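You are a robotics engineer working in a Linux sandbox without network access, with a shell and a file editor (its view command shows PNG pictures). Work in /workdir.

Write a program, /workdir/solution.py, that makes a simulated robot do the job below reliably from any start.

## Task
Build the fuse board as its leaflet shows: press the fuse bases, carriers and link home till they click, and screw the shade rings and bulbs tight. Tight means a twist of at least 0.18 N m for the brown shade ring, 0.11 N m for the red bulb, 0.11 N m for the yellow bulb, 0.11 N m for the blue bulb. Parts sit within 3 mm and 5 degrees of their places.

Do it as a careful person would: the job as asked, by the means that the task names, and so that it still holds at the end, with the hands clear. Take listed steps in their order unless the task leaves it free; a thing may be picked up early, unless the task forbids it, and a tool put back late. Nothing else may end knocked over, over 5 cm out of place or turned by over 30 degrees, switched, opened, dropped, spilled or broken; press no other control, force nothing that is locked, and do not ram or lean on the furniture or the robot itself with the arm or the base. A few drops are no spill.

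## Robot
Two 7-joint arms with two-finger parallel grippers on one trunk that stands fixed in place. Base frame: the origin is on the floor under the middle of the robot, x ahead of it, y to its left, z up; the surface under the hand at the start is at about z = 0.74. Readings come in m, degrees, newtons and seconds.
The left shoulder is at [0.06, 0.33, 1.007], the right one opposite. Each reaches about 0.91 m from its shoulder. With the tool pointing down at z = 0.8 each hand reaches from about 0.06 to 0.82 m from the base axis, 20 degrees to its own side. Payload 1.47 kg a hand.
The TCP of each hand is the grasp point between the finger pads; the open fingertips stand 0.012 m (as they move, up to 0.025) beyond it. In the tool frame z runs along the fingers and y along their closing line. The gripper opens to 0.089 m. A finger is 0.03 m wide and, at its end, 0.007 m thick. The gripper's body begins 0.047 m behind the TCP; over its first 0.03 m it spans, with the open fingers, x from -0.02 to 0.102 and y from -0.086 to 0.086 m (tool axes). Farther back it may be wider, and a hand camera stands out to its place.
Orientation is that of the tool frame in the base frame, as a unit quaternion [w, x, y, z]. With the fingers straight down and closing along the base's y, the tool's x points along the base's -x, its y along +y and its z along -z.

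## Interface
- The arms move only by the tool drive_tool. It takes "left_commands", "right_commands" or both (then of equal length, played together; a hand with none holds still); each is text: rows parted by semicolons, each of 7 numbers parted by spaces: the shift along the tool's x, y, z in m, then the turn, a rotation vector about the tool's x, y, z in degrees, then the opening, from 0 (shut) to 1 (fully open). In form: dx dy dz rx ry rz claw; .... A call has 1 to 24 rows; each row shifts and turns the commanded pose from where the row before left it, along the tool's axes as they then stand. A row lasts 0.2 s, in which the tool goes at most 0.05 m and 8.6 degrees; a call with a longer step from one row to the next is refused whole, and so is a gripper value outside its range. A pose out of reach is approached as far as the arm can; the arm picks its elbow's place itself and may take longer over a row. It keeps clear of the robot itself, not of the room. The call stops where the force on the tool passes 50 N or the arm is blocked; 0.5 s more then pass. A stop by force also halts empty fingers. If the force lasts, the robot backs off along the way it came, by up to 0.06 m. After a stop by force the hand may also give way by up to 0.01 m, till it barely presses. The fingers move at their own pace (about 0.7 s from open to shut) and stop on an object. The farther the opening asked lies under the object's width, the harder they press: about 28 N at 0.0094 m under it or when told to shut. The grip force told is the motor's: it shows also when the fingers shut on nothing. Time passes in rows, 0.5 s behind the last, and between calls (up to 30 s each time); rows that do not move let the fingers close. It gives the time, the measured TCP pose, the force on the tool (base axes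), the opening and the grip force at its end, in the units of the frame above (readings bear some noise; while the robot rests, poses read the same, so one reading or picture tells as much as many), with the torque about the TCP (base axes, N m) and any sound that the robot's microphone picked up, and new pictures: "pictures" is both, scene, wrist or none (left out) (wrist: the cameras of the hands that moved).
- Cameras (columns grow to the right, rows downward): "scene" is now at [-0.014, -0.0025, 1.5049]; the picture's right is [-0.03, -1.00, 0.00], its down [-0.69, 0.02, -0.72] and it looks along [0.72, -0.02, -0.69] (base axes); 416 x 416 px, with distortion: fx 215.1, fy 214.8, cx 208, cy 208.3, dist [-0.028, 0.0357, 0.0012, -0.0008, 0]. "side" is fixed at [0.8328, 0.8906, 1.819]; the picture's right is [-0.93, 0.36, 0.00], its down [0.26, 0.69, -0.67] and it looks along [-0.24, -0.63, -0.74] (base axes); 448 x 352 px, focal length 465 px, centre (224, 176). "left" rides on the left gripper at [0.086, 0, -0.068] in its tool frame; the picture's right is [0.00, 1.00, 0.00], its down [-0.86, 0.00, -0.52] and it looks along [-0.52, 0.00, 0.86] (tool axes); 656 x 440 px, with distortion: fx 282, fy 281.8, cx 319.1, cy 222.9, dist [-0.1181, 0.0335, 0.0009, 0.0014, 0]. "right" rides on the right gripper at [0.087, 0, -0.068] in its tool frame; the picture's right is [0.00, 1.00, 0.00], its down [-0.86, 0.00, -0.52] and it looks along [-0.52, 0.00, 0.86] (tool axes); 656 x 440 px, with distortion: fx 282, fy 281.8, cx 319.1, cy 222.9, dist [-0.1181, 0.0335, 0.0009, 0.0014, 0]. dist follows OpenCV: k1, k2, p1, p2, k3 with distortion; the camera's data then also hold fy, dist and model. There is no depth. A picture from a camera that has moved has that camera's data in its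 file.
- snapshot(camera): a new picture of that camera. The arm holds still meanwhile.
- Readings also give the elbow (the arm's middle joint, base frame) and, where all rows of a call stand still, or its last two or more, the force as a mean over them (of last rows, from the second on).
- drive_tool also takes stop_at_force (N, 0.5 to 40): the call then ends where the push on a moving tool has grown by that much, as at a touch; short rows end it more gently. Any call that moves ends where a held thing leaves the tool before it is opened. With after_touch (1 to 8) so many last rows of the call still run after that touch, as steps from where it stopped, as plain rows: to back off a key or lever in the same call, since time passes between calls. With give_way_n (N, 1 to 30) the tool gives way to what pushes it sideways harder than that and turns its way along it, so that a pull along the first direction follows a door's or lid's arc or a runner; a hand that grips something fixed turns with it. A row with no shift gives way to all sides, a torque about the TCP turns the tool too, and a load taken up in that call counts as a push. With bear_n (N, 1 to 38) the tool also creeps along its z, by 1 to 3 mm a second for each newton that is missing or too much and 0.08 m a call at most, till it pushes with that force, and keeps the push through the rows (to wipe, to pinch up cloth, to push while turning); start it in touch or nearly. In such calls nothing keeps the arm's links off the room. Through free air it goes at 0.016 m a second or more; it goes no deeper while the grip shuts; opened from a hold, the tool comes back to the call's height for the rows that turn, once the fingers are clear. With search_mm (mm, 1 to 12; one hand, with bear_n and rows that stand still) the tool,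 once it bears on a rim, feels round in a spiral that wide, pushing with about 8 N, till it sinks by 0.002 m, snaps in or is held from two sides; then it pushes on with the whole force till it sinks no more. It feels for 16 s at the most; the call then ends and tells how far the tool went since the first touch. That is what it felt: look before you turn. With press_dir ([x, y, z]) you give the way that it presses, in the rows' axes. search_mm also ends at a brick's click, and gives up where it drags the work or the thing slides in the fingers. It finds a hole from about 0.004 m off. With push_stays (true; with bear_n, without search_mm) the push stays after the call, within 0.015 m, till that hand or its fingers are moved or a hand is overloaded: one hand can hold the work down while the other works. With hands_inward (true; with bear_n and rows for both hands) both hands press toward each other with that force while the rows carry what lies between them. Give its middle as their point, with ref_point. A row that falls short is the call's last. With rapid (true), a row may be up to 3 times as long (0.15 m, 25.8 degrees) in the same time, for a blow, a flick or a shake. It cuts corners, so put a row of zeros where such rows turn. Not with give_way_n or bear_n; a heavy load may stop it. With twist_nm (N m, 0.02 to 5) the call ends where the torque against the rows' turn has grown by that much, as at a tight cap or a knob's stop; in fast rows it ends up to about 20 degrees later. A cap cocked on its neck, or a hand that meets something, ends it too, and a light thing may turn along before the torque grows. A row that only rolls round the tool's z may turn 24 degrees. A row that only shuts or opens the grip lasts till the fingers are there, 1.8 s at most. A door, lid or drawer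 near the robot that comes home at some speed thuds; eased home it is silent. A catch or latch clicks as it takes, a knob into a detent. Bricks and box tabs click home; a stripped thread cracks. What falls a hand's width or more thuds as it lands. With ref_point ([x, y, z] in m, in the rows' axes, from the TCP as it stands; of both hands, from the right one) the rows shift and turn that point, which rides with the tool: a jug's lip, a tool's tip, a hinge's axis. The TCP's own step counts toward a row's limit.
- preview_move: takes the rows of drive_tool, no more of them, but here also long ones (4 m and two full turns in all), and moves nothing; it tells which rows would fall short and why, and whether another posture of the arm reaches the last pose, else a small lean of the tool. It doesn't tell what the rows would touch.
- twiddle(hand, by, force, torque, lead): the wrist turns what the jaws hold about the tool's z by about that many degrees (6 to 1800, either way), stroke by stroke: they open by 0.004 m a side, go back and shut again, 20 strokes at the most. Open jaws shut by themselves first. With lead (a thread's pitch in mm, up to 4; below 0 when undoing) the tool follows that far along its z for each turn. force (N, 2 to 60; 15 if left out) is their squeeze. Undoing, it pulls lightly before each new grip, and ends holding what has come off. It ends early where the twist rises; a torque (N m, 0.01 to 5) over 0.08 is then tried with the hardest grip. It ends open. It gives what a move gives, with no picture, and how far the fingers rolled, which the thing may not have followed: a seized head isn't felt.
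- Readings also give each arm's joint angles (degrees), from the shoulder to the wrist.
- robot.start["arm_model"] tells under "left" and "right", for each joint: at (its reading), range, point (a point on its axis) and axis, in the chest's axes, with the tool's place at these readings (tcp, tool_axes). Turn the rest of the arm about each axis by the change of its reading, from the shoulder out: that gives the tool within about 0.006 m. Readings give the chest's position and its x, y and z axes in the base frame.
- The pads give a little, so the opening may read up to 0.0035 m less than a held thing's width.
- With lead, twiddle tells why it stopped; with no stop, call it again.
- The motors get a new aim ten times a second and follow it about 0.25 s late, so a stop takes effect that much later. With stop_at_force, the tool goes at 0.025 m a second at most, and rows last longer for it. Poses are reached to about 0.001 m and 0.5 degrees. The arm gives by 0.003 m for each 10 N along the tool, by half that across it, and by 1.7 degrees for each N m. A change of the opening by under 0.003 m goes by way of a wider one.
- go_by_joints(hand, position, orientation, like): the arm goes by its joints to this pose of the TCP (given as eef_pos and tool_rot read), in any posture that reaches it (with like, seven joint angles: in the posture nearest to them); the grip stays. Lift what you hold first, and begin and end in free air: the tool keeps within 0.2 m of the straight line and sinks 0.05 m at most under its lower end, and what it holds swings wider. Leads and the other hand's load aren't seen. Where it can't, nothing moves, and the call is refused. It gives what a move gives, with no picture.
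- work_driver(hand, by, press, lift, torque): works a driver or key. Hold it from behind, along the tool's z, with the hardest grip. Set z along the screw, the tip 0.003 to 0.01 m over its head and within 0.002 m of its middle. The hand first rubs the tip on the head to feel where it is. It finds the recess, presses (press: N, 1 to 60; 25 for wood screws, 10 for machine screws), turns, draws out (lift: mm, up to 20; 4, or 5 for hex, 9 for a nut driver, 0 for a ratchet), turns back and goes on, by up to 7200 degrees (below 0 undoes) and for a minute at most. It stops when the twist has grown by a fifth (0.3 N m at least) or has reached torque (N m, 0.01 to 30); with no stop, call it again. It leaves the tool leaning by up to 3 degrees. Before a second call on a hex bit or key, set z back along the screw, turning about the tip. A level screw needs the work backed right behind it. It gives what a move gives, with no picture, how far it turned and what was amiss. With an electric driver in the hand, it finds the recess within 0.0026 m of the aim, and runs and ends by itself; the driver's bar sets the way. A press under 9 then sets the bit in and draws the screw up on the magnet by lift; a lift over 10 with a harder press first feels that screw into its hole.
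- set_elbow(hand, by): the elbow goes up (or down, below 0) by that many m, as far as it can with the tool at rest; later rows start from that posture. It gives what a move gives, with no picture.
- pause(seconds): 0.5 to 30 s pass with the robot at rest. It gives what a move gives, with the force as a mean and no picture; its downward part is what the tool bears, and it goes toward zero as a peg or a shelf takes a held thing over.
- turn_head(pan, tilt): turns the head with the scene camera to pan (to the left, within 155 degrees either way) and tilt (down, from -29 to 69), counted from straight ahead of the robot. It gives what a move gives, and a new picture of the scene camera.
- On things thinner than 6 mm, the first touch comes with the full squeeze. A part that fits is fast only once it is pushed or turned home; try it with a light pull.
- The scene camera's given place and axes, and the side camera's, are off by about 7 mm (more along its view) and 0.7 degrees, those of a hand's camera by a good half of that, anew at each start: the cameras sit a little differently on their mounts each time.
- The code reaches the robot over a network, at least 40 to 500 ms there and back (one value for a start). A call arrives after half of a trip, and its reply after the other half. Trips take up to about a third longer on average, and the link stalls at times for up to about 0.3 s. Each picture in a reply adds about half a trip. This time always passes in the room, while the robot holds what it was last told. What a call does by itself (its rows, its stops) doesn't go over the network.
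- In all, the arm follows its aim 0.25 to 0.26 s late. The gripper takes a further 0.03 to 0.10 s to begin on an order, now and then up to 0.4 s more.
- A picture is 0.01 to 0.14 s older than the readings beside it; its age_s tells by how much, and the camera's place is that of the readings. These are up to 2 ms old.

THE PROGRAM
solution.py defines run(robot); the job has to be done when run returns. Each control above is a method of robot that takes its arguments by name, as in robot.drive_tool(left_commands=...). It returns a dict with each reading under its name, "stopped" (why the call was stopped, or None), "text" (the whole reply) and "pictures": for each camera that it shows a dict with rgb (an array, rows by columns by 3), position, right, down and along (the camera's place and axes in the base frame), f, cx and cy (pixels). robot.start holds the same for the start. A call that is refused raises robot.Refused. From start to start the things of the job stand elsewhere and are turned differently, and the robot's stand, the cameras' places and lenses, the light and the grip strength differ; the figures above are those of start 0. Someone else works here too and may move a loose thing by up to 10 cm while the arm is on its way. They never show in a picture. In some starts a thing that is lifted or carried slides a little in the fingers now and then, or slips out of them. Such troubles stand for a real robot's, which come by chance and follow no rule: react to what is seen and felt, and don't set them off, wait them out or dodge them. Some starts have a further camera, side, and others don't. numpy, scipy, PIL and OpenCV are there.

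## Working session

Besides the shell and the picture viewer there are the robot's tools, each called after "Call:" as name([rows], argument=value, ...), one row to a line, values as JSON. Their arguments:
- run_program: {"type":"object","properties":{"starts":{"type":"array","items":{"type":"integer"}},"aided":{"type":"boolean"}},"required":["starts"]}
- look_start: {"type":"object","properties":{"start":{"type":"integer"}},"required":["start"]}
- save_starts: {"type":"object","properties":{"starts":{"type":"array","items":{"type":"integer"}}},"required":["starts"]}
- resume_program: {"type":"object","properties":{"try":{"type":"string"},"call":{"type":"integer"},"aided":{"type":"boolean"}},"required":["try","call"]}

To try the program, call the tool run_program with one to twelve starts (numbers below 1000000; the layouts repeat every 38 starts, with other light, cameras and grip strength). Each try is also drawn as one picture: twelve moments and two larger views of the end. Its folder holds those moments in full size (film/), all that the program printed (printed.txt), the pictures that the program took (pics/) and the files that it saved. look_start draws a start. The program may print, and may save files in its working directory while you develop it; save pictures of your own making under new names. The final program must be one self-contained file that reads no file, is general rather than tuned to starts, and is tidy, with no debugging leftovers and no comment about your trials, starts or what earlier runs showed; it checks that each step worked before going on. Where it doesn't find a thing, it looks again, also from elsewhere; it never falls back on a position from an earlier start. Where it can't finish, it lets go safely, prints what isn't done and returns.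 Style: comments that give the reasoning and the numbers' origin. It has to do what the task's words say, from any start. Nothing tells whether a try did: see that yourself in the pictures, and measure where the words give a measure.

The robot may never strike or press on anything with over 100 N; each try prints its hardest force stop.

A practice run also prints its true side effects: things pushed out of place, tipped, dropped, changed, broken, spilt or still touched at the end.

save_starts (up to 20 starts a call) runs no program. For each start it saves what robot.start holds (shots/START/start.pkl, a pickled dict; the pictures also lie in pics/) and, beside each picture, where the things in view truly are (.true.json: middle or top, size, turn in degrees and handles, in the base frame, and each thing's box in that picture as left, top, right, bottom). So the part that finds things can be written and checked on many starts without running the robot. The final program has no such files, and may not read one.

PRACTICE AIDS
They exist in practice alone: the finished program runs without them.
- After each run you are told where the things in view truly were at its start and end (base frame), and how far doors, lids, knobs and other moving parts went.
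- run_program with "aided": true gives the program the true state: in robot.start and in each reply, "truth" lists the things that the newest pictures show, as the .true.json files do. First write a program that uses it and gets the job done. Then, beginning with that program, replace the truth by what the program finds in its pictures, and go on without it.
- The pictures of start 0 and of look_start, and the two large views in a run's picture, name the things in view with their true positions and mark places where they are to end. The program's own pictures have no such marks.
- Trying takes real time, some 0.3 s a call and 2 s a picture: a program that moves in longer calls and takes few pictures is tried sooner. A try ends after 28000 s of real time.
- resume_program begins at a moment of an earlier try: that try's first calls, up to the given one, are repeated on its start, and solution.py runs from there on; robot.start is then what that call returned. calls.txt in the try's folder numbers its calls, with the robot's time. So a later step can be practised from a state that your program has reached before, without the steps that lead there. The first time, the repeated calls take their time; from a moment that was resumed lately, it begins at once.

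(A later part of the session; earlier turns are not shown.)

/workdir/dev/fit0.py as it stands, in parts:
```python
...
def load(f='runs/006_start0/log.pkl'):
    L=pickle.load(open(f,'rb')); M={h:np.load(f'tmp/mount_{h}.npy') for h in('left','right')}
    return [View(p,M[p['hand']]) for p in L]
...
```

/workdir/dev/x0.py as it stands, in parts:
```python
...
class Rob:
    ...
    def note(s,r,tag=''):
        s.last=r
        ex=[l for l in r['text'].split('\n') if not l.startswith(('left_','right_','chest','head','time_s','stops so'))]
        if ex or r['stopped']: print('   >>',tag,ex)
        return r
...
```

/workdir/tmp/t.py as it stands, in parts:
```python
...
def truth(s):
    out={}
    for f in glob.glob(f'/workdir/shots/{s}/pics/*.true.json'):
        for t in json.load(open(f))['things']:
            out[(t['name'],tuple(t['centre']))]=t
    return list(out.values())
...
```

```bash
cd /workdir; cat dev/cam0.py dev/fit0.py tmp/t.py tmp/v.py
```

```text
import numpy as np, cv2, pickle
from scipy.spatial.transform import Rotation as Rot
def rot(v): return cv2.Rodrigues(np.asarray(v,float))[0]
a_=np.radians(31.1); RM=np.array([[0,-np.cos(a_),-np.sin(a_)],[1,0,0],[0,-np.sin(a_),np.cos(a_)]])
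class View:
    def __init__(s,p,m=np.zeros(6)):
        s.p=p; s.rgb=p['rgb']; U,_,V=np.linalg.svd(np.column_stack([p['right'],p['down'],p['along']])); s.R0=U@V; s.c0=np.array(p['position'])
        if 'read' in p and p['hand'] in('left','right'):
            h=p['hand']; Rt=Rot.from_quat(np.roll(p['read'][h+'_tool_rot'],-1)).as_matrix(); s.R0=Rt@RM; s.c0=np.array(p['read'][h+'_eef_pos'])+Rt@[0.0865,0,-0.0675]; s.Rt=Rt; s.pt=np.array(p['read'][h+'_eef_pos'])
        s.K0=np.array([p['f'],p.get('fy',p['f']),p['cx'],p['cy']]); s.d0=np.array(p.get('dist',np.zeros(5)),float); s.set(m); s.hand=p.get('hand')
    def set(s,m):
        s.R=s.R0@rot(m[:3]); s.c=s.c0+s.R0@m[3:6]; s.K=s.K0.copy(); s.d=s.d0.copy()
        if len(m)>6: s.K=s.K0+np.array([m[6],m[6],m[7],m[8]]); s.d[0]+=m[9]; s.d[1]+=m[10]
    def proj(s,P):
        Q=(P-s.c)@s.R; z=np.maximum(Q[...,2],1e-3); x=Q[...,0]/z; y=Q[...,1]/z; r2=np.minimum(x*x+y*y,4)
        k1,k2,p1,p2,_=s.d; g=1+k1*r2+k2*r2*r2
        return np.stack([s.K[0]*(x*g+2*p1*x*y+p2*(r2+2*x*x))+s.K[2], s.K[1]*(y*g+p1*(r2+2*y*y)+2*p2*x*y)+s.K[3]],-1)
    def ray(s,uv):
        K=np.array([[s.K[0],0,s.K[2]],[0,s.K[1],s.K[3]],[0,0,1]])
        x=cv2.undistortPointsIter(np.array(uv,float).reshape(-1,1,2),K,s.d,None,None,(3,30,1e-9)).reshape(-1,2)
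        d=np.c_[x,np.ones(len(x))]@s.R.T; return d/np.linalg.norm(d,axis=1)[:,None]
    def ortho(s,x0,x1,y0,y1,z,res):
        X,Y=np.meshgrid(np.arange(x1,x0,-res),np.arange(y1,y0,-res),indexing='ij')
        uv=s.proj(np.stack([X,Y,X*0+z],-1)).astype(np.float32)
        return cv2.remap(s.rgb,uv[...,0],uv[...,1],cv2.INTER_CUBIC)
def grid(im,x1,y1,res,step=0.02):
    im=np.ascontiguousarray(im[...,::-1])
    for x in np.arange(np.floor(x1/step)*step,x1-im.shape[0]*res,-step):
        r=min(int(round((x1-x)/res)),im.shape[0]-1); im[r,::6]=(0,255,255); cv2.putText(im,f'{x*1000:.0f}',(0,r),0,0.4,(255,255,255),1)
    for y in np.arange(np.floor(y1/step)*step,y1-im.shape[1]*res,-step):
        c=min(int(round((y1-y)/res)),im.shape[1]-1); im[::6,c]=(0,255,255); cv2.putText(im,f'{y*1000:.0f}',(c,12),0,0.4,(255,255,255),1)
    return im
from scipy.optimize import least_squares
def sample(im,uv):
    uv=uv.astype(np.float32); sh=uv.shape[:-1]; n=int(np.prod(sh)); pad=(-n)%1000
    m=np.vstack([uv.reshape(-1,2),np.zeros((pad,2),np.float32)]).reshape(-1,1000,2)
    o=cv2.remap(im,m,None,cv2.INTER_LINEAR,borderMode=cv2.BORDER_REPLICATE)
    return o.reshape(-1,*im.shape[2:])[:n].reshape(*sh,*im.shape[2:])
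FING=np.zeros((440,656),np.uint8)
for pl in ([(30,0),(180,0),(200,15),(236,112),(218,176),(186,176),(115,68),(60,50)],[(656,0),(490,0),(478,18),(438,112),(458,176),(490,176),(560,72),(656,20)]):
    cv2.fillPoly(FING,[np.array([(655-x,439-y) for x,y in pl])],1)
FING=cv2.dilate(FING,np.ones((15,15),np.uint8))
def measure(v,P,T,rad,ridge=None):
    if not hasattr(v,'f'): v.f=cv2.GaussianBlur(v.rgb.astype(np.float32),(0,0),0.6)
    uv=v.proj(P); t=v.proj(P+1e-4*T)-uv; t/=np.linalg.norm(t,axis=1)[:,None]+1e-12; n=np.c_[-t[:,1],t[:,0]]
    s=np.arange(-rad-2,rad+2.01,0.5)
    pr=sum(sample(v.f,uv[:,None]+k*t[:,None]+s[None,:,None]*n[:,None]) for k in(-1,0,1))/3
    g=np.linalg.norm(pr[:,5:-3]-pr[:,3:-5],axis=2)
    if ridge is not None:
        y=pr[...,1:].mean(2); rg=np.maximum(y[:,4:-4]-(y[:,:-8]+y[:,8:])/2-abs(y[:,:-8]-y[:,8:])/2,0); g=np.where(ridge[:,None],rg,g)
    s=s[4:-4]; w=g*np.exp(-0.5*(s/rad)**2*1.5); pk=np.zeros_like(g,bool); pk[:,1:-1]=(g[:,1:-1]>=g[:,:-2])&(g[:,1:-1]>g[:,2:])
    k=np.clip(np.argmax(w*pk,1),1,len(s)-2); i=np.arange(len(k)); a,b,c=g[i,k-1],g[i,k],g[i,k+1]
    off=s[k]+0.5*np.clip(0.5*(a-c)/np.minimum(a-2*b+c,-1e-6),-1,1)
    ok=pk[i,k]&(uv[:,0]>6)&(uv[:,0]<v.rgb.shape[1]-6)&(uv[:,1]>6)&(uv[:,1]<v.rgb.shape[0]-6)&(((P-v.c)@v.R)[:,2]>0.03)
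    if v.hand: ok&=sample(FING,uv)==0
    return uv+off[:,None]*n,n,b*ok
def seg(a,b,n):
    a=np.array(a,float);b=np.array(b,float); t=(np.arange(n)+.5)/n*0.9+0.05
    return a+t[:,None]*(b-a),np.tile((b-a)/np.linalg.norm(b-a),(n,1))
def rect(cx,cy,hx,hy,z,nx,ny):
    c=[(cx-hx,cy-hy,z),(cx+hx,cy-hy,z),(cx+hx,cy+hy,z),(cx-hx,cy+hy,z)]
    return [seg(c[i],c[(i+1)%4],nx if i%2==0 else ny) for i in range(4)]
def circ(cx,cy,r,z,n):
    a=np.arange(n)*2*np.pi/n; return [(np.c_[cx+r*np.cos(a),cy+r*np.sin(a),a*0+z],np.c_[-np.sin(a),np.cos(a),a*0])]
def cat(l): return np.vstack([a for a,b in l]),np.vstack([b for a,b in l])
from cam0 import *
np.set_printoptions(suppress=True,precision=2,linewidth=170)
def box_edges(b,n):
    lo,hi=np.array(b[0::2],float),np.array(b[1::2],float); out=[]
    for a in range(3):
        i,j=(a+1)%3,(a+2)%3
        for si in(0,1):
            for sj in(0,1):
                k=n[a]; P=np.zeros((k,3)); P[:,a]=lo[a]+(hi[a]-lo[a])*(0.1+0.8*(np.arange(k)+.5)/k); P[:,i]=(lo,hi)[si][i]; P[:,j]=(lo,hi)[sj][j]
                out.append((P,np.tile(np.eye(3)[a],(k,1)),np.tile(np.eye(3)[i]*(2*si-1),(k,1)),np.tile(np.eye(3)[j]*(2*sj-1),(k,1))))
    return [np.vstack(x) for x in zip(*out)]
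def blocked(P,C,boxes,eps=0.3):
    B=np.array(boxes,float); lo=B[:,0::2]+eps; hi=B[:,1::2]-eps; d=(C-P); d=np.where(abs(d)<1e-9,1e-9,d)
    t1=(lo[None]-P[:,None])/d[:,None]; t2=(hi[None]-P[:,None])/d[:,None]
    a=np.minimum(t1,t2).max(2); b=np.maximum(t1,t2).min(2)
    return ((b>a)&(b>0)&(a<1)).any(1)
def fit(V,G,model,rads,free=None,draw=None,S=2.5,prior=0.02):
    """model(g,view)->P,T (m), visible"""
    keys=[k for k in G if free is None or k in free]; x=np.array([G[k] for k in keys],float); x0=x.copy()
    gg=lambda x:{**G,**dict(zip(keys,x))}
    for rad in rads:
        M=[]
        for v in V:
            P,T,vis=model(gg(x),v,True); m=measure(v,P,T,rad); M.append((m[0],m[1],vis&(m[2]>6)))
        def f(x):
            g=gg(x); return np.concatenate([((v.proj(model(g,v,False)[0])-m[0])*m[1]).sum(1)[m[2]] for v,m in zip(V,M)]+[(x-x0)*prior])
        r=least_squares(f,x,loss='cauchy',f_scale=max(rad/5,0.4),max_nfev=8); x=r.x
    print(round(np.median(abs(r.fun)),2),len(r.fun),{k:round(float(a),2) for k,a in zip(keys,x)})
    return gg(x)
def crops(V,g,model,size=300,nc=6,pad=12,nmax=6):
    ims=[]
    for v in V:
        P,T,vis=model(g,v,True); uv=v.proj(P[vis])
        if len(uv)<5: continue
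        c=(uv.max(0)+uv.min(0))/2; r=np.ptp(uv,axis=0).max()/2+pad
        if not(0<c[0]<656 and 0<c[1]<440) or FING[int(c[1]),int(c[0])]: continue
        S=size/2/r; A=np.array([[S,0,size/2-S*c[0]],[0,S,size/2-S*c[1]]])
        im=cv2.warpAffine((255*(v.rgb[...,::-1]/255)**0.7).astype(np.uint8),A,(size,size),flags=cv2.INTER_CUBIC)
        for u in uv@A[:,:2].T+A[:,2]: cv2.circle(im,tuple((u*8).round().astype(int)),8,(255,0,255),-1,cv2.LINE_AA,3)
        ims.append((r,im))
    ims=[i for r,i in sorted(ims,key=lambda a:-a[0])[:nmax]]
    while len(ims)%nc or not ims: ims.append(np.zeros((size,size,3),np.uint8))
    return np.vstack([np.hstack(ims[i:i+nc]) for i in range(0,len(ims),nc)])
def load(f='runs/006_start0/log.pkl'):
    L=pickle.load(open(f,'rb')); M={h:np.load(f'tmp/mount_{h}.npy') for h in('left','right')}
    return [View(p,M[p['hand']]) for p in L]
O=np.array([633,5.2,782.])
def pose_of(g):
    R=rot([0,0,np.radians(g['yaw'])])@rot([np.radians(g['a']),0,0])@rot([0,np.radians(g['b']),0]); return R,np.array([g['x'],g['y'],g['z']])
def boxmodel(fn,skip=()):
    def model(g,v,vis):
        B=fn(g); P,T,N1,N2=[np.vstack(x) for x in zip(*[box_edges(b,[4,8,3] if i<2 else [1,3,3]) for i,b in enumerate(B)])]; R,t=pose_of(g); ok=None
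        if vis:
            C=(v.c*1000-t)@R; ok=((((C-P)*N1).sum(1)>0)|(((C-P)*N2).sum(1)>0))&~blocked(P,C,B)
            for i,b in enumerate(B):
                b=np.array(b); ins=((P>b[0::2]-.01)&(P<b[1::2]+.01)).all(1); cnt=ins.astype(int) if i==0 else cnt+ins
            ok&=cnt<2
        return (P@R.T+t)/1000,T@R.T,ok
    return model
def carrier(g):
    W,L,t=g['W']/2,g['L']/2,g['t']; z0=-g['H']/2; z1=z0+g['bl']
    return [[-W,W,-L,L,z1,z1+t],[-g['hw']/2,g['hw']/2,-g['hl']/2,g['hl']/2,z1+t,-z0]]+[[-g['bt']/2,g['bt']/2,s*g['by']-g['bw']/2,s*g['by']+g['bw']/2,z0,z1] for s in(-1,1)]
def base(g):
    W,L,H=g['W']/2,g['L']/2,g['H']/2; return [[-W,W,-L,L,-H,H]]
def revmodel(fn,n=24):
    """fn(g)->closed ccw profile list (r,z), sharp flags"""
    def model(g,v,vis):
        pr,sharp=fn(g); pr=np.array(pr,float); R,t=pose_of(g); C=(v.c*1000-t)@R
        a=np.arange(n)*2*np.pi/n; P=[np.c_[r*np.cos(a),r*np.sin(a),a*0+z] for (r,z),s in zip(pr,sharp) if s]; T=[np.c_[-np.sin(a),np.cos(a),a*0]]*len(P); ok=[np.ones(n,bool)]*len(P)
        d=np.roll(pr,-1,0)-pr; d/=np.linalg.norm(d,axis=1)[:,None]+1e-9; m=(pr+np.roll(pr,-1,0))/2; rho=np.hypot(C[0],C[1]); a0=np.arctan2(C[1],C[0])
        m=np.vstack([pr*k+np.roll(pr,-1,0)*(1-k) for k in(.25,.75)]); d=np.vstack([d,d])
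        c=(d[:,1]*m[:,0]-d[:,0]*(m[:,1]-C[2]))/(d[:,1]*rho+1e-9); good=(abs(c)<1)&(d[:,1]>0)
        for s in(-1,1):
            ph=a0+s*np.arccos(np.clip(c,-1,1)); P.append(np.c_[m[:,0]*np.cos(ph),m[:,0]*np.sin(ph),m[:,1]]); T.append(np.c_[d[:,0]*np.cos(ph),d[:,0]*np.sin(ph),d[:,1]]); ok.append(good)
        P=np.vstack(P);T=np.vstack(T);ok=np.concatenate(ok)
        if vis:
            u=C-P; u/=np.linalg.norm(u,axis=1)[:,None]; Q=P[:,None]+u[:,None]*np.arange(1,70,1.)[:,None]
            im=np.zeros((1000,400),np.uint8); cv2.fillPoly(im,[np.c_[pr[:,0]*10,pr[:,1]*10+500].round().astype(int)],1); im=cv2.erode(im,np.ones((5,5)))
            ok=ok&~im[np.clip(Q[...,2]*10+500,0,999).astype(int),np.clip(np.hypot(Q[...,0],Q[...,1])*10,0,399).astype(int)].any(1)
        return (P@R.T+t)/1000,T@R.T,ok
    return model
import json,glob,collections
def truth(s):
    out={}
    for f in glob.glob(f'/workdir/shots/{s}/pics/*.true.json'):
        for t in json.load(open(f))['things']:
            out[(t['name'],tuple(t['centre']))]=t
    return list(out.values())
if __name__=='__main__':
    by=collections.defaultdict(list)
    for s in range(38):
        T=truth(s)
        for t in T: by[t['name']].append((s,t))
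    for n,l in by.items():
        print(n,l[0][1]['size'],len(l), set(k for s,t in l for k in t))
        if 'dome' in n or 'ring' in n:
            print('  ', '; '.join(f"{s}:{t['centre'][0]:.2f},{t['centre'][1]:.2f},{t['centre'][2]:.3f} t{t['tilt']}" for s,t in l))
        else:
            print('  ', '; '.join(f"{s}:{t['centre'][0]:.2f},{t['centre'][1]:.2f},{t['centre'][2]:.3f} y{t['yaw']:.0f} t{t['tilt']}" for s,t in l))
import pickle,numpy as np,cv2,sys
L=pickle.load(open(sys.argv[1],'rb'))
idx=range(len(L)) if len(sys.argv)<4 else eval(sys.argv[3])
nc=int(sys.argv[2])
ims=[]
for i in idx:
    p=L[i]; im=np.ascontiguousarray(p['rgb'][::-1,::-1,::-1]); w=1800//nc; im=cv2.resize(im,(w,w*440//656),interpolation=cv2.INTER_AREA if w<656 else cv2.INTER_CUBIC); cv2.putText(im,f"{i} {p.get('tag','')}",(3,15),0,0.5,(0,255,255),1); ims.append(im)
while len(ims)%nc: ims.append(ims[0]*0)
cv2.imwrite('/workdir/tmp/a.png',np.vstack([np.hstack(ims[i:i+nc]) for i in range(0,len(ims),nc)]))
```

View /workdir/start0/pics/000_scene.png

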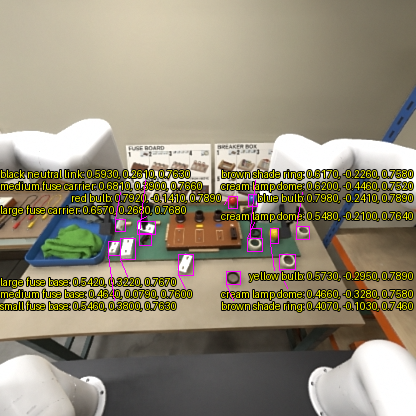

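```bash
cd /workdir; cat solution.py | sed -n 99,140p; cat runs/007_start0/printed.txt | cut -c1-220 | head -150; ls runs/007_start0 start0/pics shots/0 shots/0/pics
```

```text
    return [(t['centre'],t['yaw'],t['tilt']) for t in s['truth'] if name in t['name']]
def run(robot):
    r=Rob(robot); up=np.array([0,0,1.]); h='left'
    R=ori(3.2); p=np.array([0.5414,0.3222,0.752+0.012+ext(0.04)])
    r.go(h,p+0.1*up,ori(3.2+180*0) if 0 else ori(183.2)); R=ori(183.2); r.grip(h,0.054); exact(r,h,p+0.04*up,R); exact(r,h,p,R); brief(r,h,'at base')
    r.grip(h,0); brief(r,h,'gripped'); r.line(h,p+0.1*up,R); r.snap(h,'base held')
    t=np.array([0.588,0.1103,0.782+0.012+ext(0.04)]); R=ori(180)
    r.line(h,t+0.06*up,R); exact(r,h,t+0.014*up,R); r.snap(h,'base over')
    for i in range(20):
        x=down(r,h,0.001); brief(r,h,f'dz {1000*(r.pose(h)[0][2]-t[2]):.1f}')
        if r.last[h+'_wrist_force'][2]>30: break
    r.grip(h,0.06); r.line(h,t+0.08*up); print(tr(r.snap(h,'base done'),'large fuse base'))
    # carrier by the handle's ends
    Rc=rot([0,0,np.radians(157)])@rot([0,np.radians(33),0]); c=np.array([0.6571,0.2676,0.7675])
    Rg=np.diag([1.,-1,-1])@rot([0,0,0]); Rg=rot([0,np.radians(-20),0])@Rg; pg=np.array([0,0,0.012])-Rg[:,2]*(ext(0.052)-0.006)
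    R=Rc@Rg; p=c+Rc@pg; print(R.round(2))
    r.go(h,p-0.1*R[:,2],R); r.grip(h,0.066); exact(r,h,p-0.04*R[:,2],R); r.snap(h,'pre'); exact(r,h,p,R); brief(r,h,'at carrier'); r.grip(h,0); brief(r,h,'gripped')
    r.line(h,p+0.1*up,R); r.snap(h,'carrier held')
    Rc=rot([0,0,np.radians(90)]); c=np.array([0.588,0.1103,0.782+0.030+0.007]); R=Rc@Rg; t=c+Rc@pg
    r.go(h,t+0.06*up,R); exact(r,h,t+0.016*up,R); r.snap(h,'carrier over')
    for i in range(22):
        x=down(r,h,0.001); brief(r,h,f'dz {1000*(r.pose(h)[0][2]-t[2]):.1f}')
        if r.last[h+'_wrist_force'][2]>30: break
    r.grip(h,0.066); r.line(h,t+0.08*up); print(tr(r.snap(h,'carrier done'),'large fuse carrier'))
    r.go(h,[0.4,0.3,1.0],ori(60))
    h='right'; H=np.array([0.688,0.0233,0.782])
    R=ori(-60); p=np.array([0.548,-0.2098,0.752+0.005+ext(0.057)])
    r.go(h,p+0.1*up,R); r.grip(h,0.075); exact(r,h,p,R); r.grip(h,0); brief(r,h,'dome gripped'); r.line(h,p+0.12*up,R); r.snap(h,'dome held')
    t=H+up*(0.005+ext(0.057)); R=ori(0); r.line(h,t+0.08*up,R); exact(r,h,t+0.046*up,R); r.snap(h,'dome over')
    for i in range(18):
        x=down(r,h,0.003); brief(r,h,f'dz {1000*(r.pose(h)[0][2]-t[2]):.1f}')
        if r.last[h+'_wrist_force'][2]>12: break
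    r.grip(h,0.07); r.line(h,t+0.1*up); print(tr(r.snap(h,'dome done'),'dome'))
    R=ori(-90); p=np.array([0.617,-0.2258,0.752+0.003+ext(0.05)])
    r.go(h,p+0.13*up,R); r.grip(h,0.066); exact(r,h,p,R); r.grip(h,0); brief(r,h,'ring gripped'); r.line(h,p+0.12*up,R); r.snap(h,'ring held')
    t=H+up*(0.003+ext(0.05)); R=ori(0); r.line(h,t+0.08*up,R); exact(r,h,t+0.046*up,R); r.snap(h,'ring over')
    for i in range(24):
        x=down(r,h,0.001); brief(r,h,f'dz {1000*(r.pose(h)[0][2]-t[2]):.1f}')
        if r.last[h+'_wrist_force'][2]>6: break
    for i in range(5):
        r.rows(h,[[0,0,0.0001,0,0,20,0]]*3); brief(r,h,f'turn dz {1000*(r.pose(h)[0][2]-t[2]):.1f}')
    r.save()
   >>  ["left joints allow a turn about the tool's z of: [180.0, -170.0]"]
   >>  ["left joints allow a turn about the tool's z of: [220.0, -180.0]"]
   >>  ["left joints allow a turn about the tool's z of: [220.0, -180.0]"]
   >>  ["left joints allow a turn about the tool's z of: [220.0, -180.0]"]
   >>  ["left joints allow a turn about the tool's z of: [220.0, -210.0]"]
   >>  ["left joints allow a turn about the tool's z of: [220.0, -210.0]"]
   >>  ["left joints allow a turn about the tool's z of: [220.0, -210.0]"]
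at base [541.  322.8 787.9] F [-0.4, 0.0, 0.0] T [0.01, -0.01, 0.02] gap 0.054 0.1
   >>  ["left joints allow a turn about the tool's z of: [220.0, -210.0]"]
gripped [541.  322.5 788.1] F [0.4, -0.3, 0.6] T [0.0, -0.02, 0.0] gap 0.0399 28.3
   >>  ["left joints allow a turn about the tool's z of: [180.0, -170.0]"]
   >>  ["left joints allow a turn about the tool's z of: [230.0, -160.0]"]
   >>  ["left joints allow a turn about the tool's z of: [230.0, -180.0]"]
   >>  ["left joints allow a turn about the tool's z of: [230.0, -190.0]"]
   >>  ["left joints allow a turn about the tool's z of: [230.0, -180.0]"]
   >>  ["left joints allow a turn about the tool's z of: [230.0, -180.0]"]
dz 13.6 [588.9 110.3 831.4] F [-0.7, -0.5, -1.7] T [-0.03, -0.01, 0.01] gap 0.0399 27.9
   >>  ["left joints allow a turn about the tool's z of: [230.0, -180.0]"]
dz 11.6 [588.3 110.6 829.4] F [-0.2, 0.5, -1.4] T [0.0, 0.01, 0.0] gap 0.0399 27.4
   >>  ["left joints allow a turn about the tool's z of: [230.0, -180.0]"]
dz 11.5 [588.1 110.6 829.3] F [-0.5, -0.6, -0.7] T [0.0, 0.0, -0.01] gap 0.0399 27.7
   >>  ["left joints allow a turn about the tool's z of: [230.0, -180.0]"]
dz 10.4 [588.1 110.8 828.2] F [1.4, 0.6, -2.6] T [0.01, 0.01, -0.02] gap 0.0399 27.8
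   >>  ["left joints allow a turn about the tool's z of: [230.0, -180.0]"]
dz 9.3 [588.  110.5 827.1] F [0.8, 0.4, -1.2] T [-0.02, 0.01, -0.01] gap 0.0399 27.9
   >>  ["left joints allow a turn about the tool's z of: [230.0, -180.0]"]
dz 9.0 [588.4 110.5 826.8] F [-1.5, -0.2, -0.7] T [0.03, 0.0, -0.01] gap 0.0399 27.9
   >>  ["left joints allow a turn about the tool's z of: [230.0, -180.0]"]
dz 8.6 [588.2 110.4 826.4] F [-2.1, 0.1, 1.4] T [-0.01, 0.0, 0.02] gap 0.0399 27.9
   >>  ["left joints allow a turn about the tool's z of: [230.0, -180.0]"]
dz 8.2 [588. 110. 826.] F [-2.7, 0.4, 3.5] T [0.02, -0.04, -0.02] gap 0.0399 27.6
   >>  ["left joints allow a turn about the tool's z of: [230.0, -180.0]"]
dz 8.0 [587.9 109.9 825.8] F [-5.0, 0.9, 5.2] T [0.02, 0.05, 0.02] gap 0.0399 28.2
   >>  ["left joints allow a turn about the tool's z of: [230.0, -180.0]"]
dz 4.3 [587.7 110.4 822.1] F [-2.5, 0.8, -1.8] T [0.01, 0.09, 0.02] gap 0.0399 27.6
   >>  ["left joints allow a turn about the tool's z of: [230.0, -180.0]"]
dz 4.3 [587.7 110.4 822.1] F [-2.5, 2.3, -0.2] T [0.04, 0.12, 0.0] gap 0.0399 27.3
   >>  ["left joints allow a turn about the tool's z of: [230.0, -180.0]"]
dz 3.2 [587.8 110.3 821. ] F [-2.9, 0.9, 0.6] T [0.03, 0.11, -0.02] gap 0.0399 27.5
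   >>  ["left joints allow a turn about the tool's z of: [230.0, -180.0]"]
dz 2.6 [587.9 110.1 820.4] F [-3.6, 0.7, 0.2] T [0.01, 0.12, 0.01] gap 0.0399 28.2
   >>  ["left joints allow a turn about the tool's z of: [230.0, -180.0]"]
dz 1.6 [587.9 109.9 819.4] F [-3.4, 1.5, 1.8] T [0.06, 0.11, 0.01] gap 0.0399 27.8
   >>  ["left joints allow a turn about the tool's z of: [230.0, -180.0]"]
dz 1.5 [588.  109.9 819.3] F [-4.8, 1.6, 3.6] T [0.06, 0.16, -0.04] gap 0.0399 27.9
   >>  ["left joints allow a turn about the tool's z of: [230.0, -180.0]"]
dz 1.5 [588.  109.9 819.3] F [-6.5, 2.1, 5.1] T [0.1, 0.18, -0.05] gap 0.0399 27.4
   >>  ["left joints allow a turn about the tool's z of: [230.0, -180.0]"]
dz 1.3 [587.9 110.  819.1] F [-4.8, 0.6, 5.2] T [0.02, 0.19, -0.04] gap 0.0399 27.7
   >>  ["left joints allow a turn about the tool's z of: [230.0, -180.0]", 'heard: snap']
dz 0.4 [587.3 110.1 818.2] F [-8.1, 2.3, 7.0] T [0.15, -0.06, -0.01] gap 0.0399 27.8
   >>  ["left joints allow a turn about the tool's z of: [230.0, -180.0]"]
dz 0.4 [587.4 110.1 818.2] F [-9.1, 3.5, 8.6] T [0.17, 0.05, 0.01] gap 0.0399 28.2
   >>  ["left joints allow a turn about the tool's z of: [230.0, -180.0]"]
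dz 0.4 [587.4 110.1 818.2] F [-8.4, 3.6, 10.4] T [0.18, 0.06, -0.02] gap 0.0399 28.1
   >>  ["left joints allow a turn about the tool's z of: [230.0, -180.0]"]
   >>  ["left joints allow a turn about the tool's z of: [230.0, -160.0]"]
[([0.588, 0.11, 0.797], -90.0, 0)]
[[-0.9   0.39  0.21]
 [ 0.38  0.92 -0.09]
 [-0.22  0.   -0.97]]
   >>  ["left joints allow a turn about the tool's z of: [360.0, -20.0]"]
   >>  ["left joints allow a turn about the tool's z of: [360.0, -50.0]"]
   >>  ["left joints allow a turn about the tool's z of: [360.0, -50.0]"]
   >>  ["left joints allow a turn about the tool's z of: [360.0, -50.0]"]
   >>  ["left joints allow a turn about the tool's z of: [360.0, -50.0]"]
   >>  ["left joints allow a turn about the tool's z of: [360.0, -50.0]"]
   >>  ["left joints allow a turn about the tool's z of: [360.0, -50.0]"]
at carrier [647.9 270.9 792.6] F [-0.2, -0.2, 0.0] T [0.02, 0.01, 0.03] gap 0.0654 0.0
   >>  ["left joints allow a turn about the tool's z of: [360.0, -50.0]"]
gripped [647.6 271.4 794.3] F [1.9, 2.6, 2.8] T [-0.05, -0.04, 0.1] gap 0.054 27.4
   >>  ["left joints allow a turn about the tool's z of: [360.0, -20.0]"]
   >>  ["left joints allow a turn about the tool's z of: [320.0, -50.0]"]
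   >>  ["left joints allow a turn about the tool's z of: [320.0, -50.0]"]
   >>  ["left joints allow a turn about the tool's z of: [320.0, -50.0]"]
   >>  ["left joints allow a turn about the tool's z of: [320.0, -50.0]"]
dz 15.1 [587.5 104.9 861.4] F [-0.5, 0.0, -0.8] T [0.01, -0.04, 0.06] gap 0.053 27.6
   >>  ["left joints allow a turn about the tool's z of: [320.0, -50.0]"]
dz 14.1 [587.3 105.1 860.4] F [0.2, 0.4, -1.4] T [0.01, 0.01, -0.01] gap 0.053 28.0
   >>  ["left joints allow a turn about the tool's z of: [320.0, -50.0]"]
dz 13.9 [587.4 105.2 860.2] F [-0.1, 0.1, -0.6] T [0.02, 0.01, 0.0] gap 0.053 27.5
   >>  ["left joints allow a turn about the tool's z of: [320.0, -50.0]"]
dz 12.2 [587.4 105.3 858.5] F [1.0, 0.3, -0.8] T [0.01, 0.01, 0.0] gap 0.053 27.5
   >>  ["left joints allow a turn about the tool's z of: [320.0, -50.0]"]
dz 11.7 [587.4 105.1 858. ] F [0.0, 0.3, -0.7] T [0.0, 0.0, 0.0] gap 0.053 27.7
   >>  ["left joints allow a turn about the tool's z of: [320.0, -50.0]"]
dz 11.6 [587.5 105.1 857.9] F [0.2, 0.4, 1.1] T [0.01, 0.14, 0.01] gap 0.053 27.3
   >>  ["left joints allow a turn about the tool's z of: [320.0, -50.0]"]
dz 11.6 [587.5 105.  857.9] F [-0.2, 1.3, 2.6] T [0.05, 0.09, -0.02] gap 0.053 27.5
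   >>  ["left joints allow a turn about the tool's z of: [320.0, -50.0]"]
dz 11.6 [587.6 104.9 857.9] F [-1.5, 0.8, 4.2] T [0.08, 0.14, 0.0] gap 0.053 27.5
   >>  ["left joints allow a turn about the tool's z of: [320.0, -50.0]"]
dz 11.5 [587.7 104.9 857.8] F [-0.9, 1.1, 6.3] T [0.06, 0.21, 0.0] gap 0.053 27.6
   >>  ["left joints allow a turn about the tool's z of: [320.0, -50.0]"]
dz 11.5 [587.7 104.8 857.8] F [-0.6, 0.8, 8.0] T [0.16, 0.21, -0.04] gap 0.053 27.7
   >>  ["left joints allow a turn about the tool's z of: [320.0, -50.0]"]
dz 11.5 [587.8 104.7 857.8] F [-2.8, 1.2, 10.3] T [0.14, 0.26, 0.02] gap 0.053 27.9
   >>  ["left joints allow a turn about the tool's z of: [320.0, -50.0]"]
dz 11.5 [587.9 104.8 857.8] F [-2.6, 0.1, 11.1] T [0.06, 0.42, -0.02] gap 0.053 27.7
   >>  ["left joints allow a turn about the tool's z of: [320.0, -50.0]"]
dz 11.1 [588.2 104.9 857.4] F [-3.6, 2.2, 12.7] T [0.16, 0.44, -0.02] gap 0.053 27.5
   >>  ["left joints allow a turn about the tool's z of: [320.0, -50.0]"]
dz 11.1 [588.3 104.8 857.4] F [-2.1, 1.4, 13.2] T [0.2, 0.46, -0.03] gap 0.053 27.7
   >>  ["left joints allow a turn about the tool's z of: [320.0, -50.0]"]
dz 4.5 [587.5 103.7 850.8] F [0.4, -2.3, 3.0] T [-0.07, 0.02, -0.04] gap 0.053 28.0
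   >>  ["left joints allow a turn about the tool's z of: [320.0, -50.0]"]
dz 4.5 [587.5 103.7 850.8] F [-1.4, -1.1, 6.0] T [-0.02, 0.05, -0.03] gap 0.053 27.6
   >>  ["left joints allow a turn about the tool's z of: [320.0, -50.0]"]
dz 4.3 [587.6 103.7 850.6] F [-1.8, -0.2, 6.8] T [-0.04, 0.06, 0.0] gap 0.053 27.6
   >>  ["left joints allow a turn about the tool's z of: [320.0, -50.0]"]
dz 3.7 [587.8 103.8 850. ] F [-1.3, -1.0, 7.8] T [0.01, 0.07, -0.03] gap 0.053 27.0
   >>  ["left joints allow a turn about the tool's z of: [320.0, -50.0]"]
dz 3.5 [587.9 103.8 849.8] F [-2.2, -0.2, 8.2] T [-0.01, 0.12, 0.01] gap 0.053 27.4
   >>  ["left joints allow a turn about the tool's z of: [320.0, -50.0]"]
dz 2.0 [588.6 103.6 848.3] F [-1.6, -1.1, 8.5] T [-0.03, 0.07, -0.03] gap 0.053 27.5
   >>  ["left joints allow a turn about the tool's z of: [320.0, -50.0]"]
dz 1.5 [588.3 103.6 847.8] F [-1.2, -1.2, 7.4] T [-0.03, 0.04, -0.08] gap 0.053 27.2
   >>  ["left joints allow a turn about the tool's z of: [320.0, -50.0]"]
dz 1.1 [588.4 103.7 847.4] F [-0.1, -1.4, 9.7] T [-0.02, 0.1, -0.04] gap 0.053 27.4
   >>  ["left joints allow a turn about the tool's z of: [320.0, -50.0]"]
   >>  ["left joints allow a turn about the tool's z of: [320.0, -50.0]"]
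[([0.589, 0.11, 0.821], 90.0, 1)]
   >>  ["right joints allow a turn about the tool's z of: [290.0, -70.0]"]
   >>  ["right joints allow a turn about the tool's z of: [320.0, -110.0]"]
   >>  ["right joints allow a turn about the tool's z of: [320.0, -110.0]"]
   >>  ["right joints allow a turn about the tool's z of: [320.0, -110.0]"]
   >>  ["right joints allow a turn about the tool's z of: [320.0, -110.0]"]
dome gripped [ 548.6 -210.   777.9] F [1.1, -0.2, 0.0] T [0.0, 0.02, 0.03] gap 0.0569 27.8
   >>  ["right joints allow a turn about the tool's z of: [290.0, -70.0]"]
   >>  ['right hand out of reach, approached as far as the arm can: row 8 (row 8: the arm is stretched; short by 0.012 m and 2.0 degrees)', "right joints allow a turn about the tool's z of: [330.0, -30.0]"]
   >>  ["right joints allow a turn about the tool's z of: [0.0, 0.0]"]
   >>  ['right hand out of reach, approached as far as the arm can: row 1 (row 1: the arm is stretched; short by 0.004 m and 1.0 degrees)', "right joints allow a turn about the tool's z of: [330.0, -30.0]"]
   >>  ["right joints allow a turn about the tool's z of: [0.0, 0.0]"]
   >>  ["right joints allow a turn about the tool's z of: [110.0, -10.0]"]
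dz 43.0 [686.5  22.2 851.4] F [0.0, -0.2, -0.8] T [0.01, 0.03, 0.0] gap 0.0569 28.0
   >>  ["right joints allow a turn about the tool's z of: [320.0, -20.0]"]
dz 39.6 [686.6  22.2 848. ] F [-0.4, 0.2, -0.2] T [0.02, 0.01, -0.01] gap 0.0569 28.0
   >>  ["right joints allow a turn about the tool's z of: [330.0, -20.0]"]
dz 37.3 [686.9  22.3 845.7] F [0.2, 0.8, 0.0] T [0.01, -0.01, 0.0] gap 0.0569 27.3
   >>  ["right joints allow a turn about the tool's z of: [330.0, -30.0]"]
dz 34.7 [687.3  22.3 843.1] F [-0.6, 0.5, -0.4] T [0.0, 0.02, 0.0] gap 0.0569 28.5
   >>  ["right joints allow a turn about the tool's z of: [330.0, -30.0]"]
dz 30.8 [687.   22.6 839.2] F [0.0, -0.2, 0.2] T [0.02, -0.05, -0.01] gap 0.0569 27.7
   >>  ["right joints allow a turn about the tool's z of: [330.0, -30.0]"]
dz 28.1 [687.3  22.6 836.5] F [-0.3, 0.8, -0.6] T [0.02, 0.0, -0.01] gap 0.0569 28.3
   >>  ["right joints allow a turn about the tool's z of: [330.0, -30.0]"]
dz 24.7 [687.4  22.7 833.1] F [0.6, -0.3, -0.4] T [0.03, 0.0, -0.01] gap 0.0569 28.3
   >>  ["right joints allow a turn about the tool's z of: [330.0, -30.0]"]
dz 22.0 [687.4  22.9 830.4] F [2.2, 0.7, 0.8] T [0.03, -0.01, -0.01] gap 0.0569 27.7
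   >>  ["right joints allow a turn about the tool's z of: [330.0, -30.0]"]
runs/007_start0:
calls.txt
film.png
log.pkl
printed.txt
solution.py

shots/0:
pics
start.pkl

shots/0/pics:
000_left.json
000_left.png
000_left.true.json
000_right.json
000_right.png
000_right.true.json
000_scene.json
000_scene.png
000_scene.true.json
000_side.json
000_side.png
000_side.true.json

start0/pics:
000_left.json
000_left.png
000_right.json
000_right.png
000_scene.json
000_scene.png
000_side.json
000_side.png
```

```bash
cd /workdir; python tmp/v.py runs/006_start0/log.pkl 3 "[0,4,7,9,12,15,19,22,26]"; python -c "
import pickle
L=pickle.load(open('runs/006_start0/log.pkl','rb'))
for i,p in enumerate(L): print(i,p['hand'],p['tag'],p['read'][p['hand']+'_eef_pos'])
S=pickle.load(open('shots/0/start.pkl','rb'))
print(S.keys()); print(S['arm_model'])
print({k:v for k,v in S['pictures']['left'].items() if k!='rgb'})
"
```

```text
0 left board [0.6185, 0.02, 0.988]
1 left board [0.567, 0.0196, 0.9453]
2 left board [0.632, 0.0133, 0.9604]
3 left board [0.6402, 0.0089, 0.9607]
4 left board [0.6351, 0.0292, 0.9602]
5 left board [0.6421, 0.0303, 0.96]
6 left board [0.5882, 0.0114, 0.9527]
7 left board [0.6368, 0.0766, 0.9318]
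8 left parts [0.5778, 0.3027, 0.9254]
9 left parts [0.5712, 0.2769, 0.9231]
10 left parts [0.6262, 0.3269, 0.9167]
11 left parts [0.5792, 0.2966, 0.9254]
12 left parts [0.718, 0.3329, 0.9257]
13 left parts [0.7114, 0.3063, 0.9237]
14 left parts [0.7195, 0.3267, 0.9257]
15 right board [0.6181, 0.0198, 0.9878]
16 right board [0.5671, 0.0197, 0.9452]
17 right board [0.6316, 0.0272, 0.9604]
18 right board [0.64, 0.0307, 0.9604]
19 right board [0.6351, 0.0111, 0.9598]
20 right board [0.6418, 0.0092, 0.9602]
21 right board [0.5881, 0.0295, 0.9527]
22 right board [0.6364, -0.0365, 0.9315]
23 right parts [0.5582, -0.2629, 0.9257]
24 right parts [0.5035, -0.2394, 0.9143]
25 right parts [0.6057, -0.2868, 0.9169]
26 right parts [0.559, -0.2563, 0.9256]
27 right parts [0.7183, -0.2529, 0.9254]
28 right parts [0.6634, -0.2292, 0.9141]
29 right parts [0.7193, -0.2468, 0.9254]
dict_keys(['stopped', 'text', 'time_s', 'left_eef_pos', 'left_tool_rot', 'left_wrist_force', 'left_torque', 'left_finger_gap', 'left_finger_force', 'left_joint angles', 'left_elbow', 'right_eef_pos', 'right_tool_rot', 'right_wrist_force', 'right_torque', 'right_finger_gap', 'right_finger_force', 'right_joint angles', 'right_elbow', 'chest position', 'chest axes', 'head pan, tilt', 'pictures', 'arm_model'])
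{'left': {'at': [37.21, -23.01, -15.81, 123.68, -6.24, 78.62, -156.14], 'range': [[-175.0, 175.0], [-116.0, 118.0], [-175.0, 175.0], [-3.0, 181.0], [-175.0, 175.0], [-95.0, 178.0], [-175.0, 175.0]], 'point': [[0.06, 0.33, 0.0], [0.06, 0.33, 0.0], [-0.0312, 0.3993, 0.2697], [0.0145, 0.3825, 0.2894], [0.3389, 0.2484, 0.2973], [0.3389, 0.2484, 0.2973], [0.4084, 0.2177, 0.2003]], 'axis': [[0.0, 0.0, -1.0], [0.6047, 0.7964, 0.0], [0.3113, -0.2364, -0.9205], [0.3821, 0.918, -0.1065], [-0.8967, 0.3962, 0.1975], [0.4041, 0.9147, 0.0], [0.0001, 0.0, 1.0]], 'slides': [False, False, False, False, False, False, False], 'tcp': [0.4084, 0.2177, 0.0505], 'tool_axes': [[-1.0, -0.0005, 0.0001], [-0.0005, 1.0, 0.0], [-0.0001, 0.0, -1.0]]}, 'right': {'at': [80.75, -29.82, -49.64, 126.21, -23.07, 75.35, -138.73], 'range': [[-175.0, 175.0], [-116.0, 118.0], [-175.0, 175.0], [-3.0, 181.0], [-175.0, 175.0], [-95.0, 178.0], [-175.0, 175.0]], 'point': [[0.06, -0.33, 0.0], [0.06, -0.33, 0.0], [0.0366, -0.4738, 0.2542], [0.0808, -0.4511, 0.2711], [0.3634, -0.2434, 0.2536], [0.3634, -0.2434, 0.2536], [0.4205, -0.1932, 0.1566]], 'axis': [[0.0, 0.0, 1.0], [-0.987, 0.1608, 0.0], [-0.08, -0.4908, 0.8676], [-0.5328, 0.7567, 0.379], [0.727, 0.6385, -0.2526], [-0.6599, 0.7513, -0.0002], [0.0004, 0.0, -1.0]], 'slides': [False, False, False, False, False, False, False], 'tcp': [0.4206, -0.1932, 0.0068], 'tool_axes': [[-1.0, -0.0004, -0.0004], [-0.0004, 1.0, 0.0], [0.0004, 0.0, -1.0]]}}
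{'position': array([0.322 , 0.2176, 1.1254]), 'right': array([-1.2e-03,  1.0e+00,  7.0e-04]), 'down': array([8.570e-01, 6.000e-04, 5.153e-01]), 'along': array([ 0.5153,  0.0013, -0.857 ]), 'f': 282.0, 'cx': 319.1, 'cy': 222.9, 'fy': 281.8, 'dist': array([-0.1181,  0.0335,  0.0009,  0.0014,  0.    ]), 'model': 'radial', 'age_s': 0.027}
```

View /workdir/tmp/a.png

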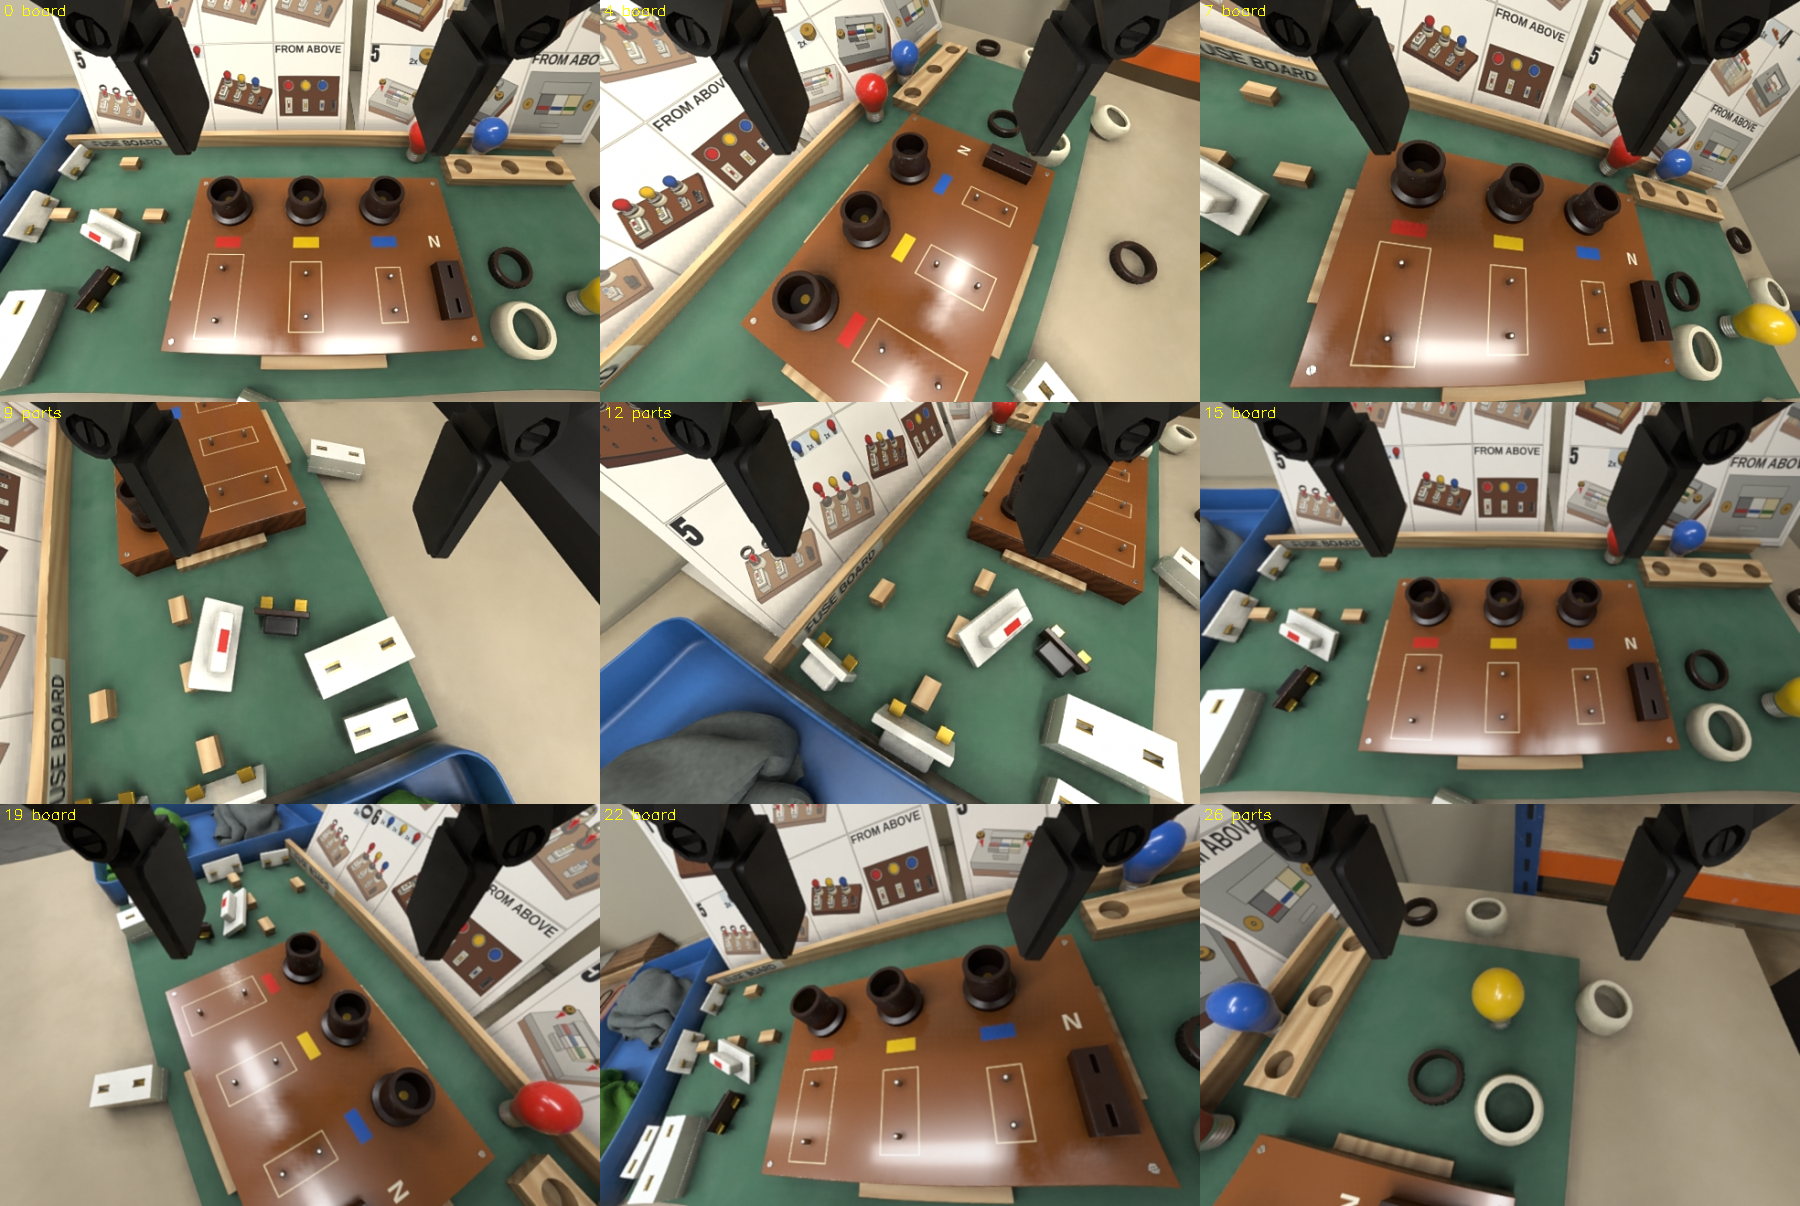

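```bash
cd /workdir; tail -5 runs/007_start0/calls.txt | cut -c1-200; grep -v 'joints allow' runs/007_start0/printed.txt | tail -22 | cut -c1-160
sed -i "s/not l.startswith(('left_','right_','chest','head','time_s','stops so'))/not l.startswith(('left_','right_','chest','head','time_s','stops so','left joints allow','right joints allow','left joint','right joint'))/" dev/x0.py
python - <<'E'
import sys; sys.path.insert(0,'tmp')
from t import truth
for t in truth(0): print(t['name'],t['centre'],t['yaw'],t['tilt'])
E
```

```text
153 168.4 s drive_tool
154 169.7 s drive_tool
155 171.0 s drive_tool
156 172.4 s drive_tool
157 173.7 s drive_tool
dz 39.8 [686.3  22.8 847.4] F [0.2, 0.0, -0.1] T [-0.02, -0.01, -0.02] gap 0.05 27.9
dz 39.2 [686.7  22.8 846.8] F [-0.2, 1.0, -1.0] T [0.0, -0.01, -0.01] gap 0.05 28.3
dz 38.5 [686.8  23.1 846.1] F [0.5, 0.0, 0.9] T [0.03, -0.05, 0.01] gap 0.05 28.2
dz 38.5 [686.6  23.1 846.1] F [1.9, -0.4, 2.1] T [0.01, -0.09, -0.04] gap 0.05 28.1
dz 35.8 [687.2  22.9 843.4] F [4.4, 1.0, 0.6] T [-0.01, -0.1, -0.01] gap 0.05 27.7
dz 35.7 [687.2  22.9 843.3] F [4.0, 1.0, 0.5] T [0.07, -0.06, -0.03] gap 0.05 28.0
dz 34.5 [686.9  23.  842.1] F [3.6, 0.2, 2.0] T [0.02, -0.08, 0.03] gap 0.05 27.6
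dz 33.9 [687.1  23.1 841.5] F [2.7, 1.1, 1.2] T [0.02, -0.11, -0.01] gap 0.05 28.1
dz 32.0 [687.3  23.  839.6] F [4.3, 0.9, 0.8] T [0.04, -0.07, -0.01] gap 0.05 28.5
dz 30.7 [687.   22.8 838.3] F [3.9, 1.5, 0.2] T [0.03, -0.05, 0.02] gap 0.05 27.6
dz 30.7 [687.   22.8 838.3] F [5.4, 1.6, -0.2] T [-0.03, -0.06, -0.01] gap 0.05 27.3
dz 30.7 [686.9  22.8 838.3] F [3.7, 2.1, 0.7] T [-0.1, -0.07, 0.01] gap 0.05 27.5
dz 30.7 [686.8  22.8 838.3] F [3.6, 1.2, 3.6] T [-0.11, 0.0, -0.02] gap 0.05 27.6
dz 30.7 [686.8  22.8 838.3] F [3.4, 0.4, 4.5] T [-0.25, 0.04, -0.05] gap 0.05 27.6
dz 30.6 [686.7  22.9 838.2] F [3.4, 2.1, 4.9] T [-0.42, -0.05, -0.01] gap 0.05 28.1
dz 30.6 [686.7  22.9 838.2] F [2.7, 0.8, 5.9] T [-0.33, -0.09, 0.02] gap 0.05 27.5
dz 30.6 [686.7  22.9 838.2] F [-1.6, -1.4, 7.7] T [-0.22, -0.03, 0.01] gap 0.05 27.8
turn dz 29.8 [687.   23.3 837.4] F [1.6, 2.4, 6.4] T [0.04, 0.0, 0.02] gap 0.05 27.9
turn dz 29.4 [687.7  23.3 837. ] F [-2.7, -1.5, 7.0] T [-0.12, -0.16, 0.0] gap 0.05 28.2
turn dz 28.9 [687.8  22.9 836.5] F [4.3, 1.2, 7.0] T [-0.18, -0.01, 0.03] gap 0.05 28.2
turn dz 28.2 [687.4  22.6 835.8] F [0.0, -1.3, 7.1] T [-0.06, -0.04, 0.02] gap 0.05 27.3
turn dz 27.7 [686.9  22.5 835.3] F [1.4, -0.7, 8.5] T [-0.04, 0.02, 0.05] gap 0.05 27.6
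cream lamp dome [0.548, -0.21, 0.764] 90.0 0
cream lamp dome [0.62, -0.446, 0.752] 136.0 0
cream lamp dome [0.466, -0.328, 0.758] -65.0 13
large fuse base [0.542, 0.322, 0.767] -87.0 0
large fuse carrier [0.657, 0.268, 0.768] 157.0 33
brown shade ring [0.407, -0.103, 0.746] -6.0 0
red bulb [0.792, -0.141, 0.789] 171.0 0
medium fuse base [0.464, 0.079, 0.76] -111.0 10
medium fuse carrier [0.681, 0.39, 0.766] 91.0 115
brown shade ring [0.719, -0.447, 0.746] -38.0 0
yellow bulb [0.573, -0.295, 0.789] 54.0 0
small fuse base [0.546, 0.38, 0.763] 87.0 0
small fuse carrier [0.777, 0.377, 0.764] -100.0 107
brown shade ring [0.617, -0.226, 0.758] -89.0 0
blue bulb [0.798, -0.241, 0.789] 164.0 0
black neutral link [0.593, 0.261, 0.763] 65.0 104
```

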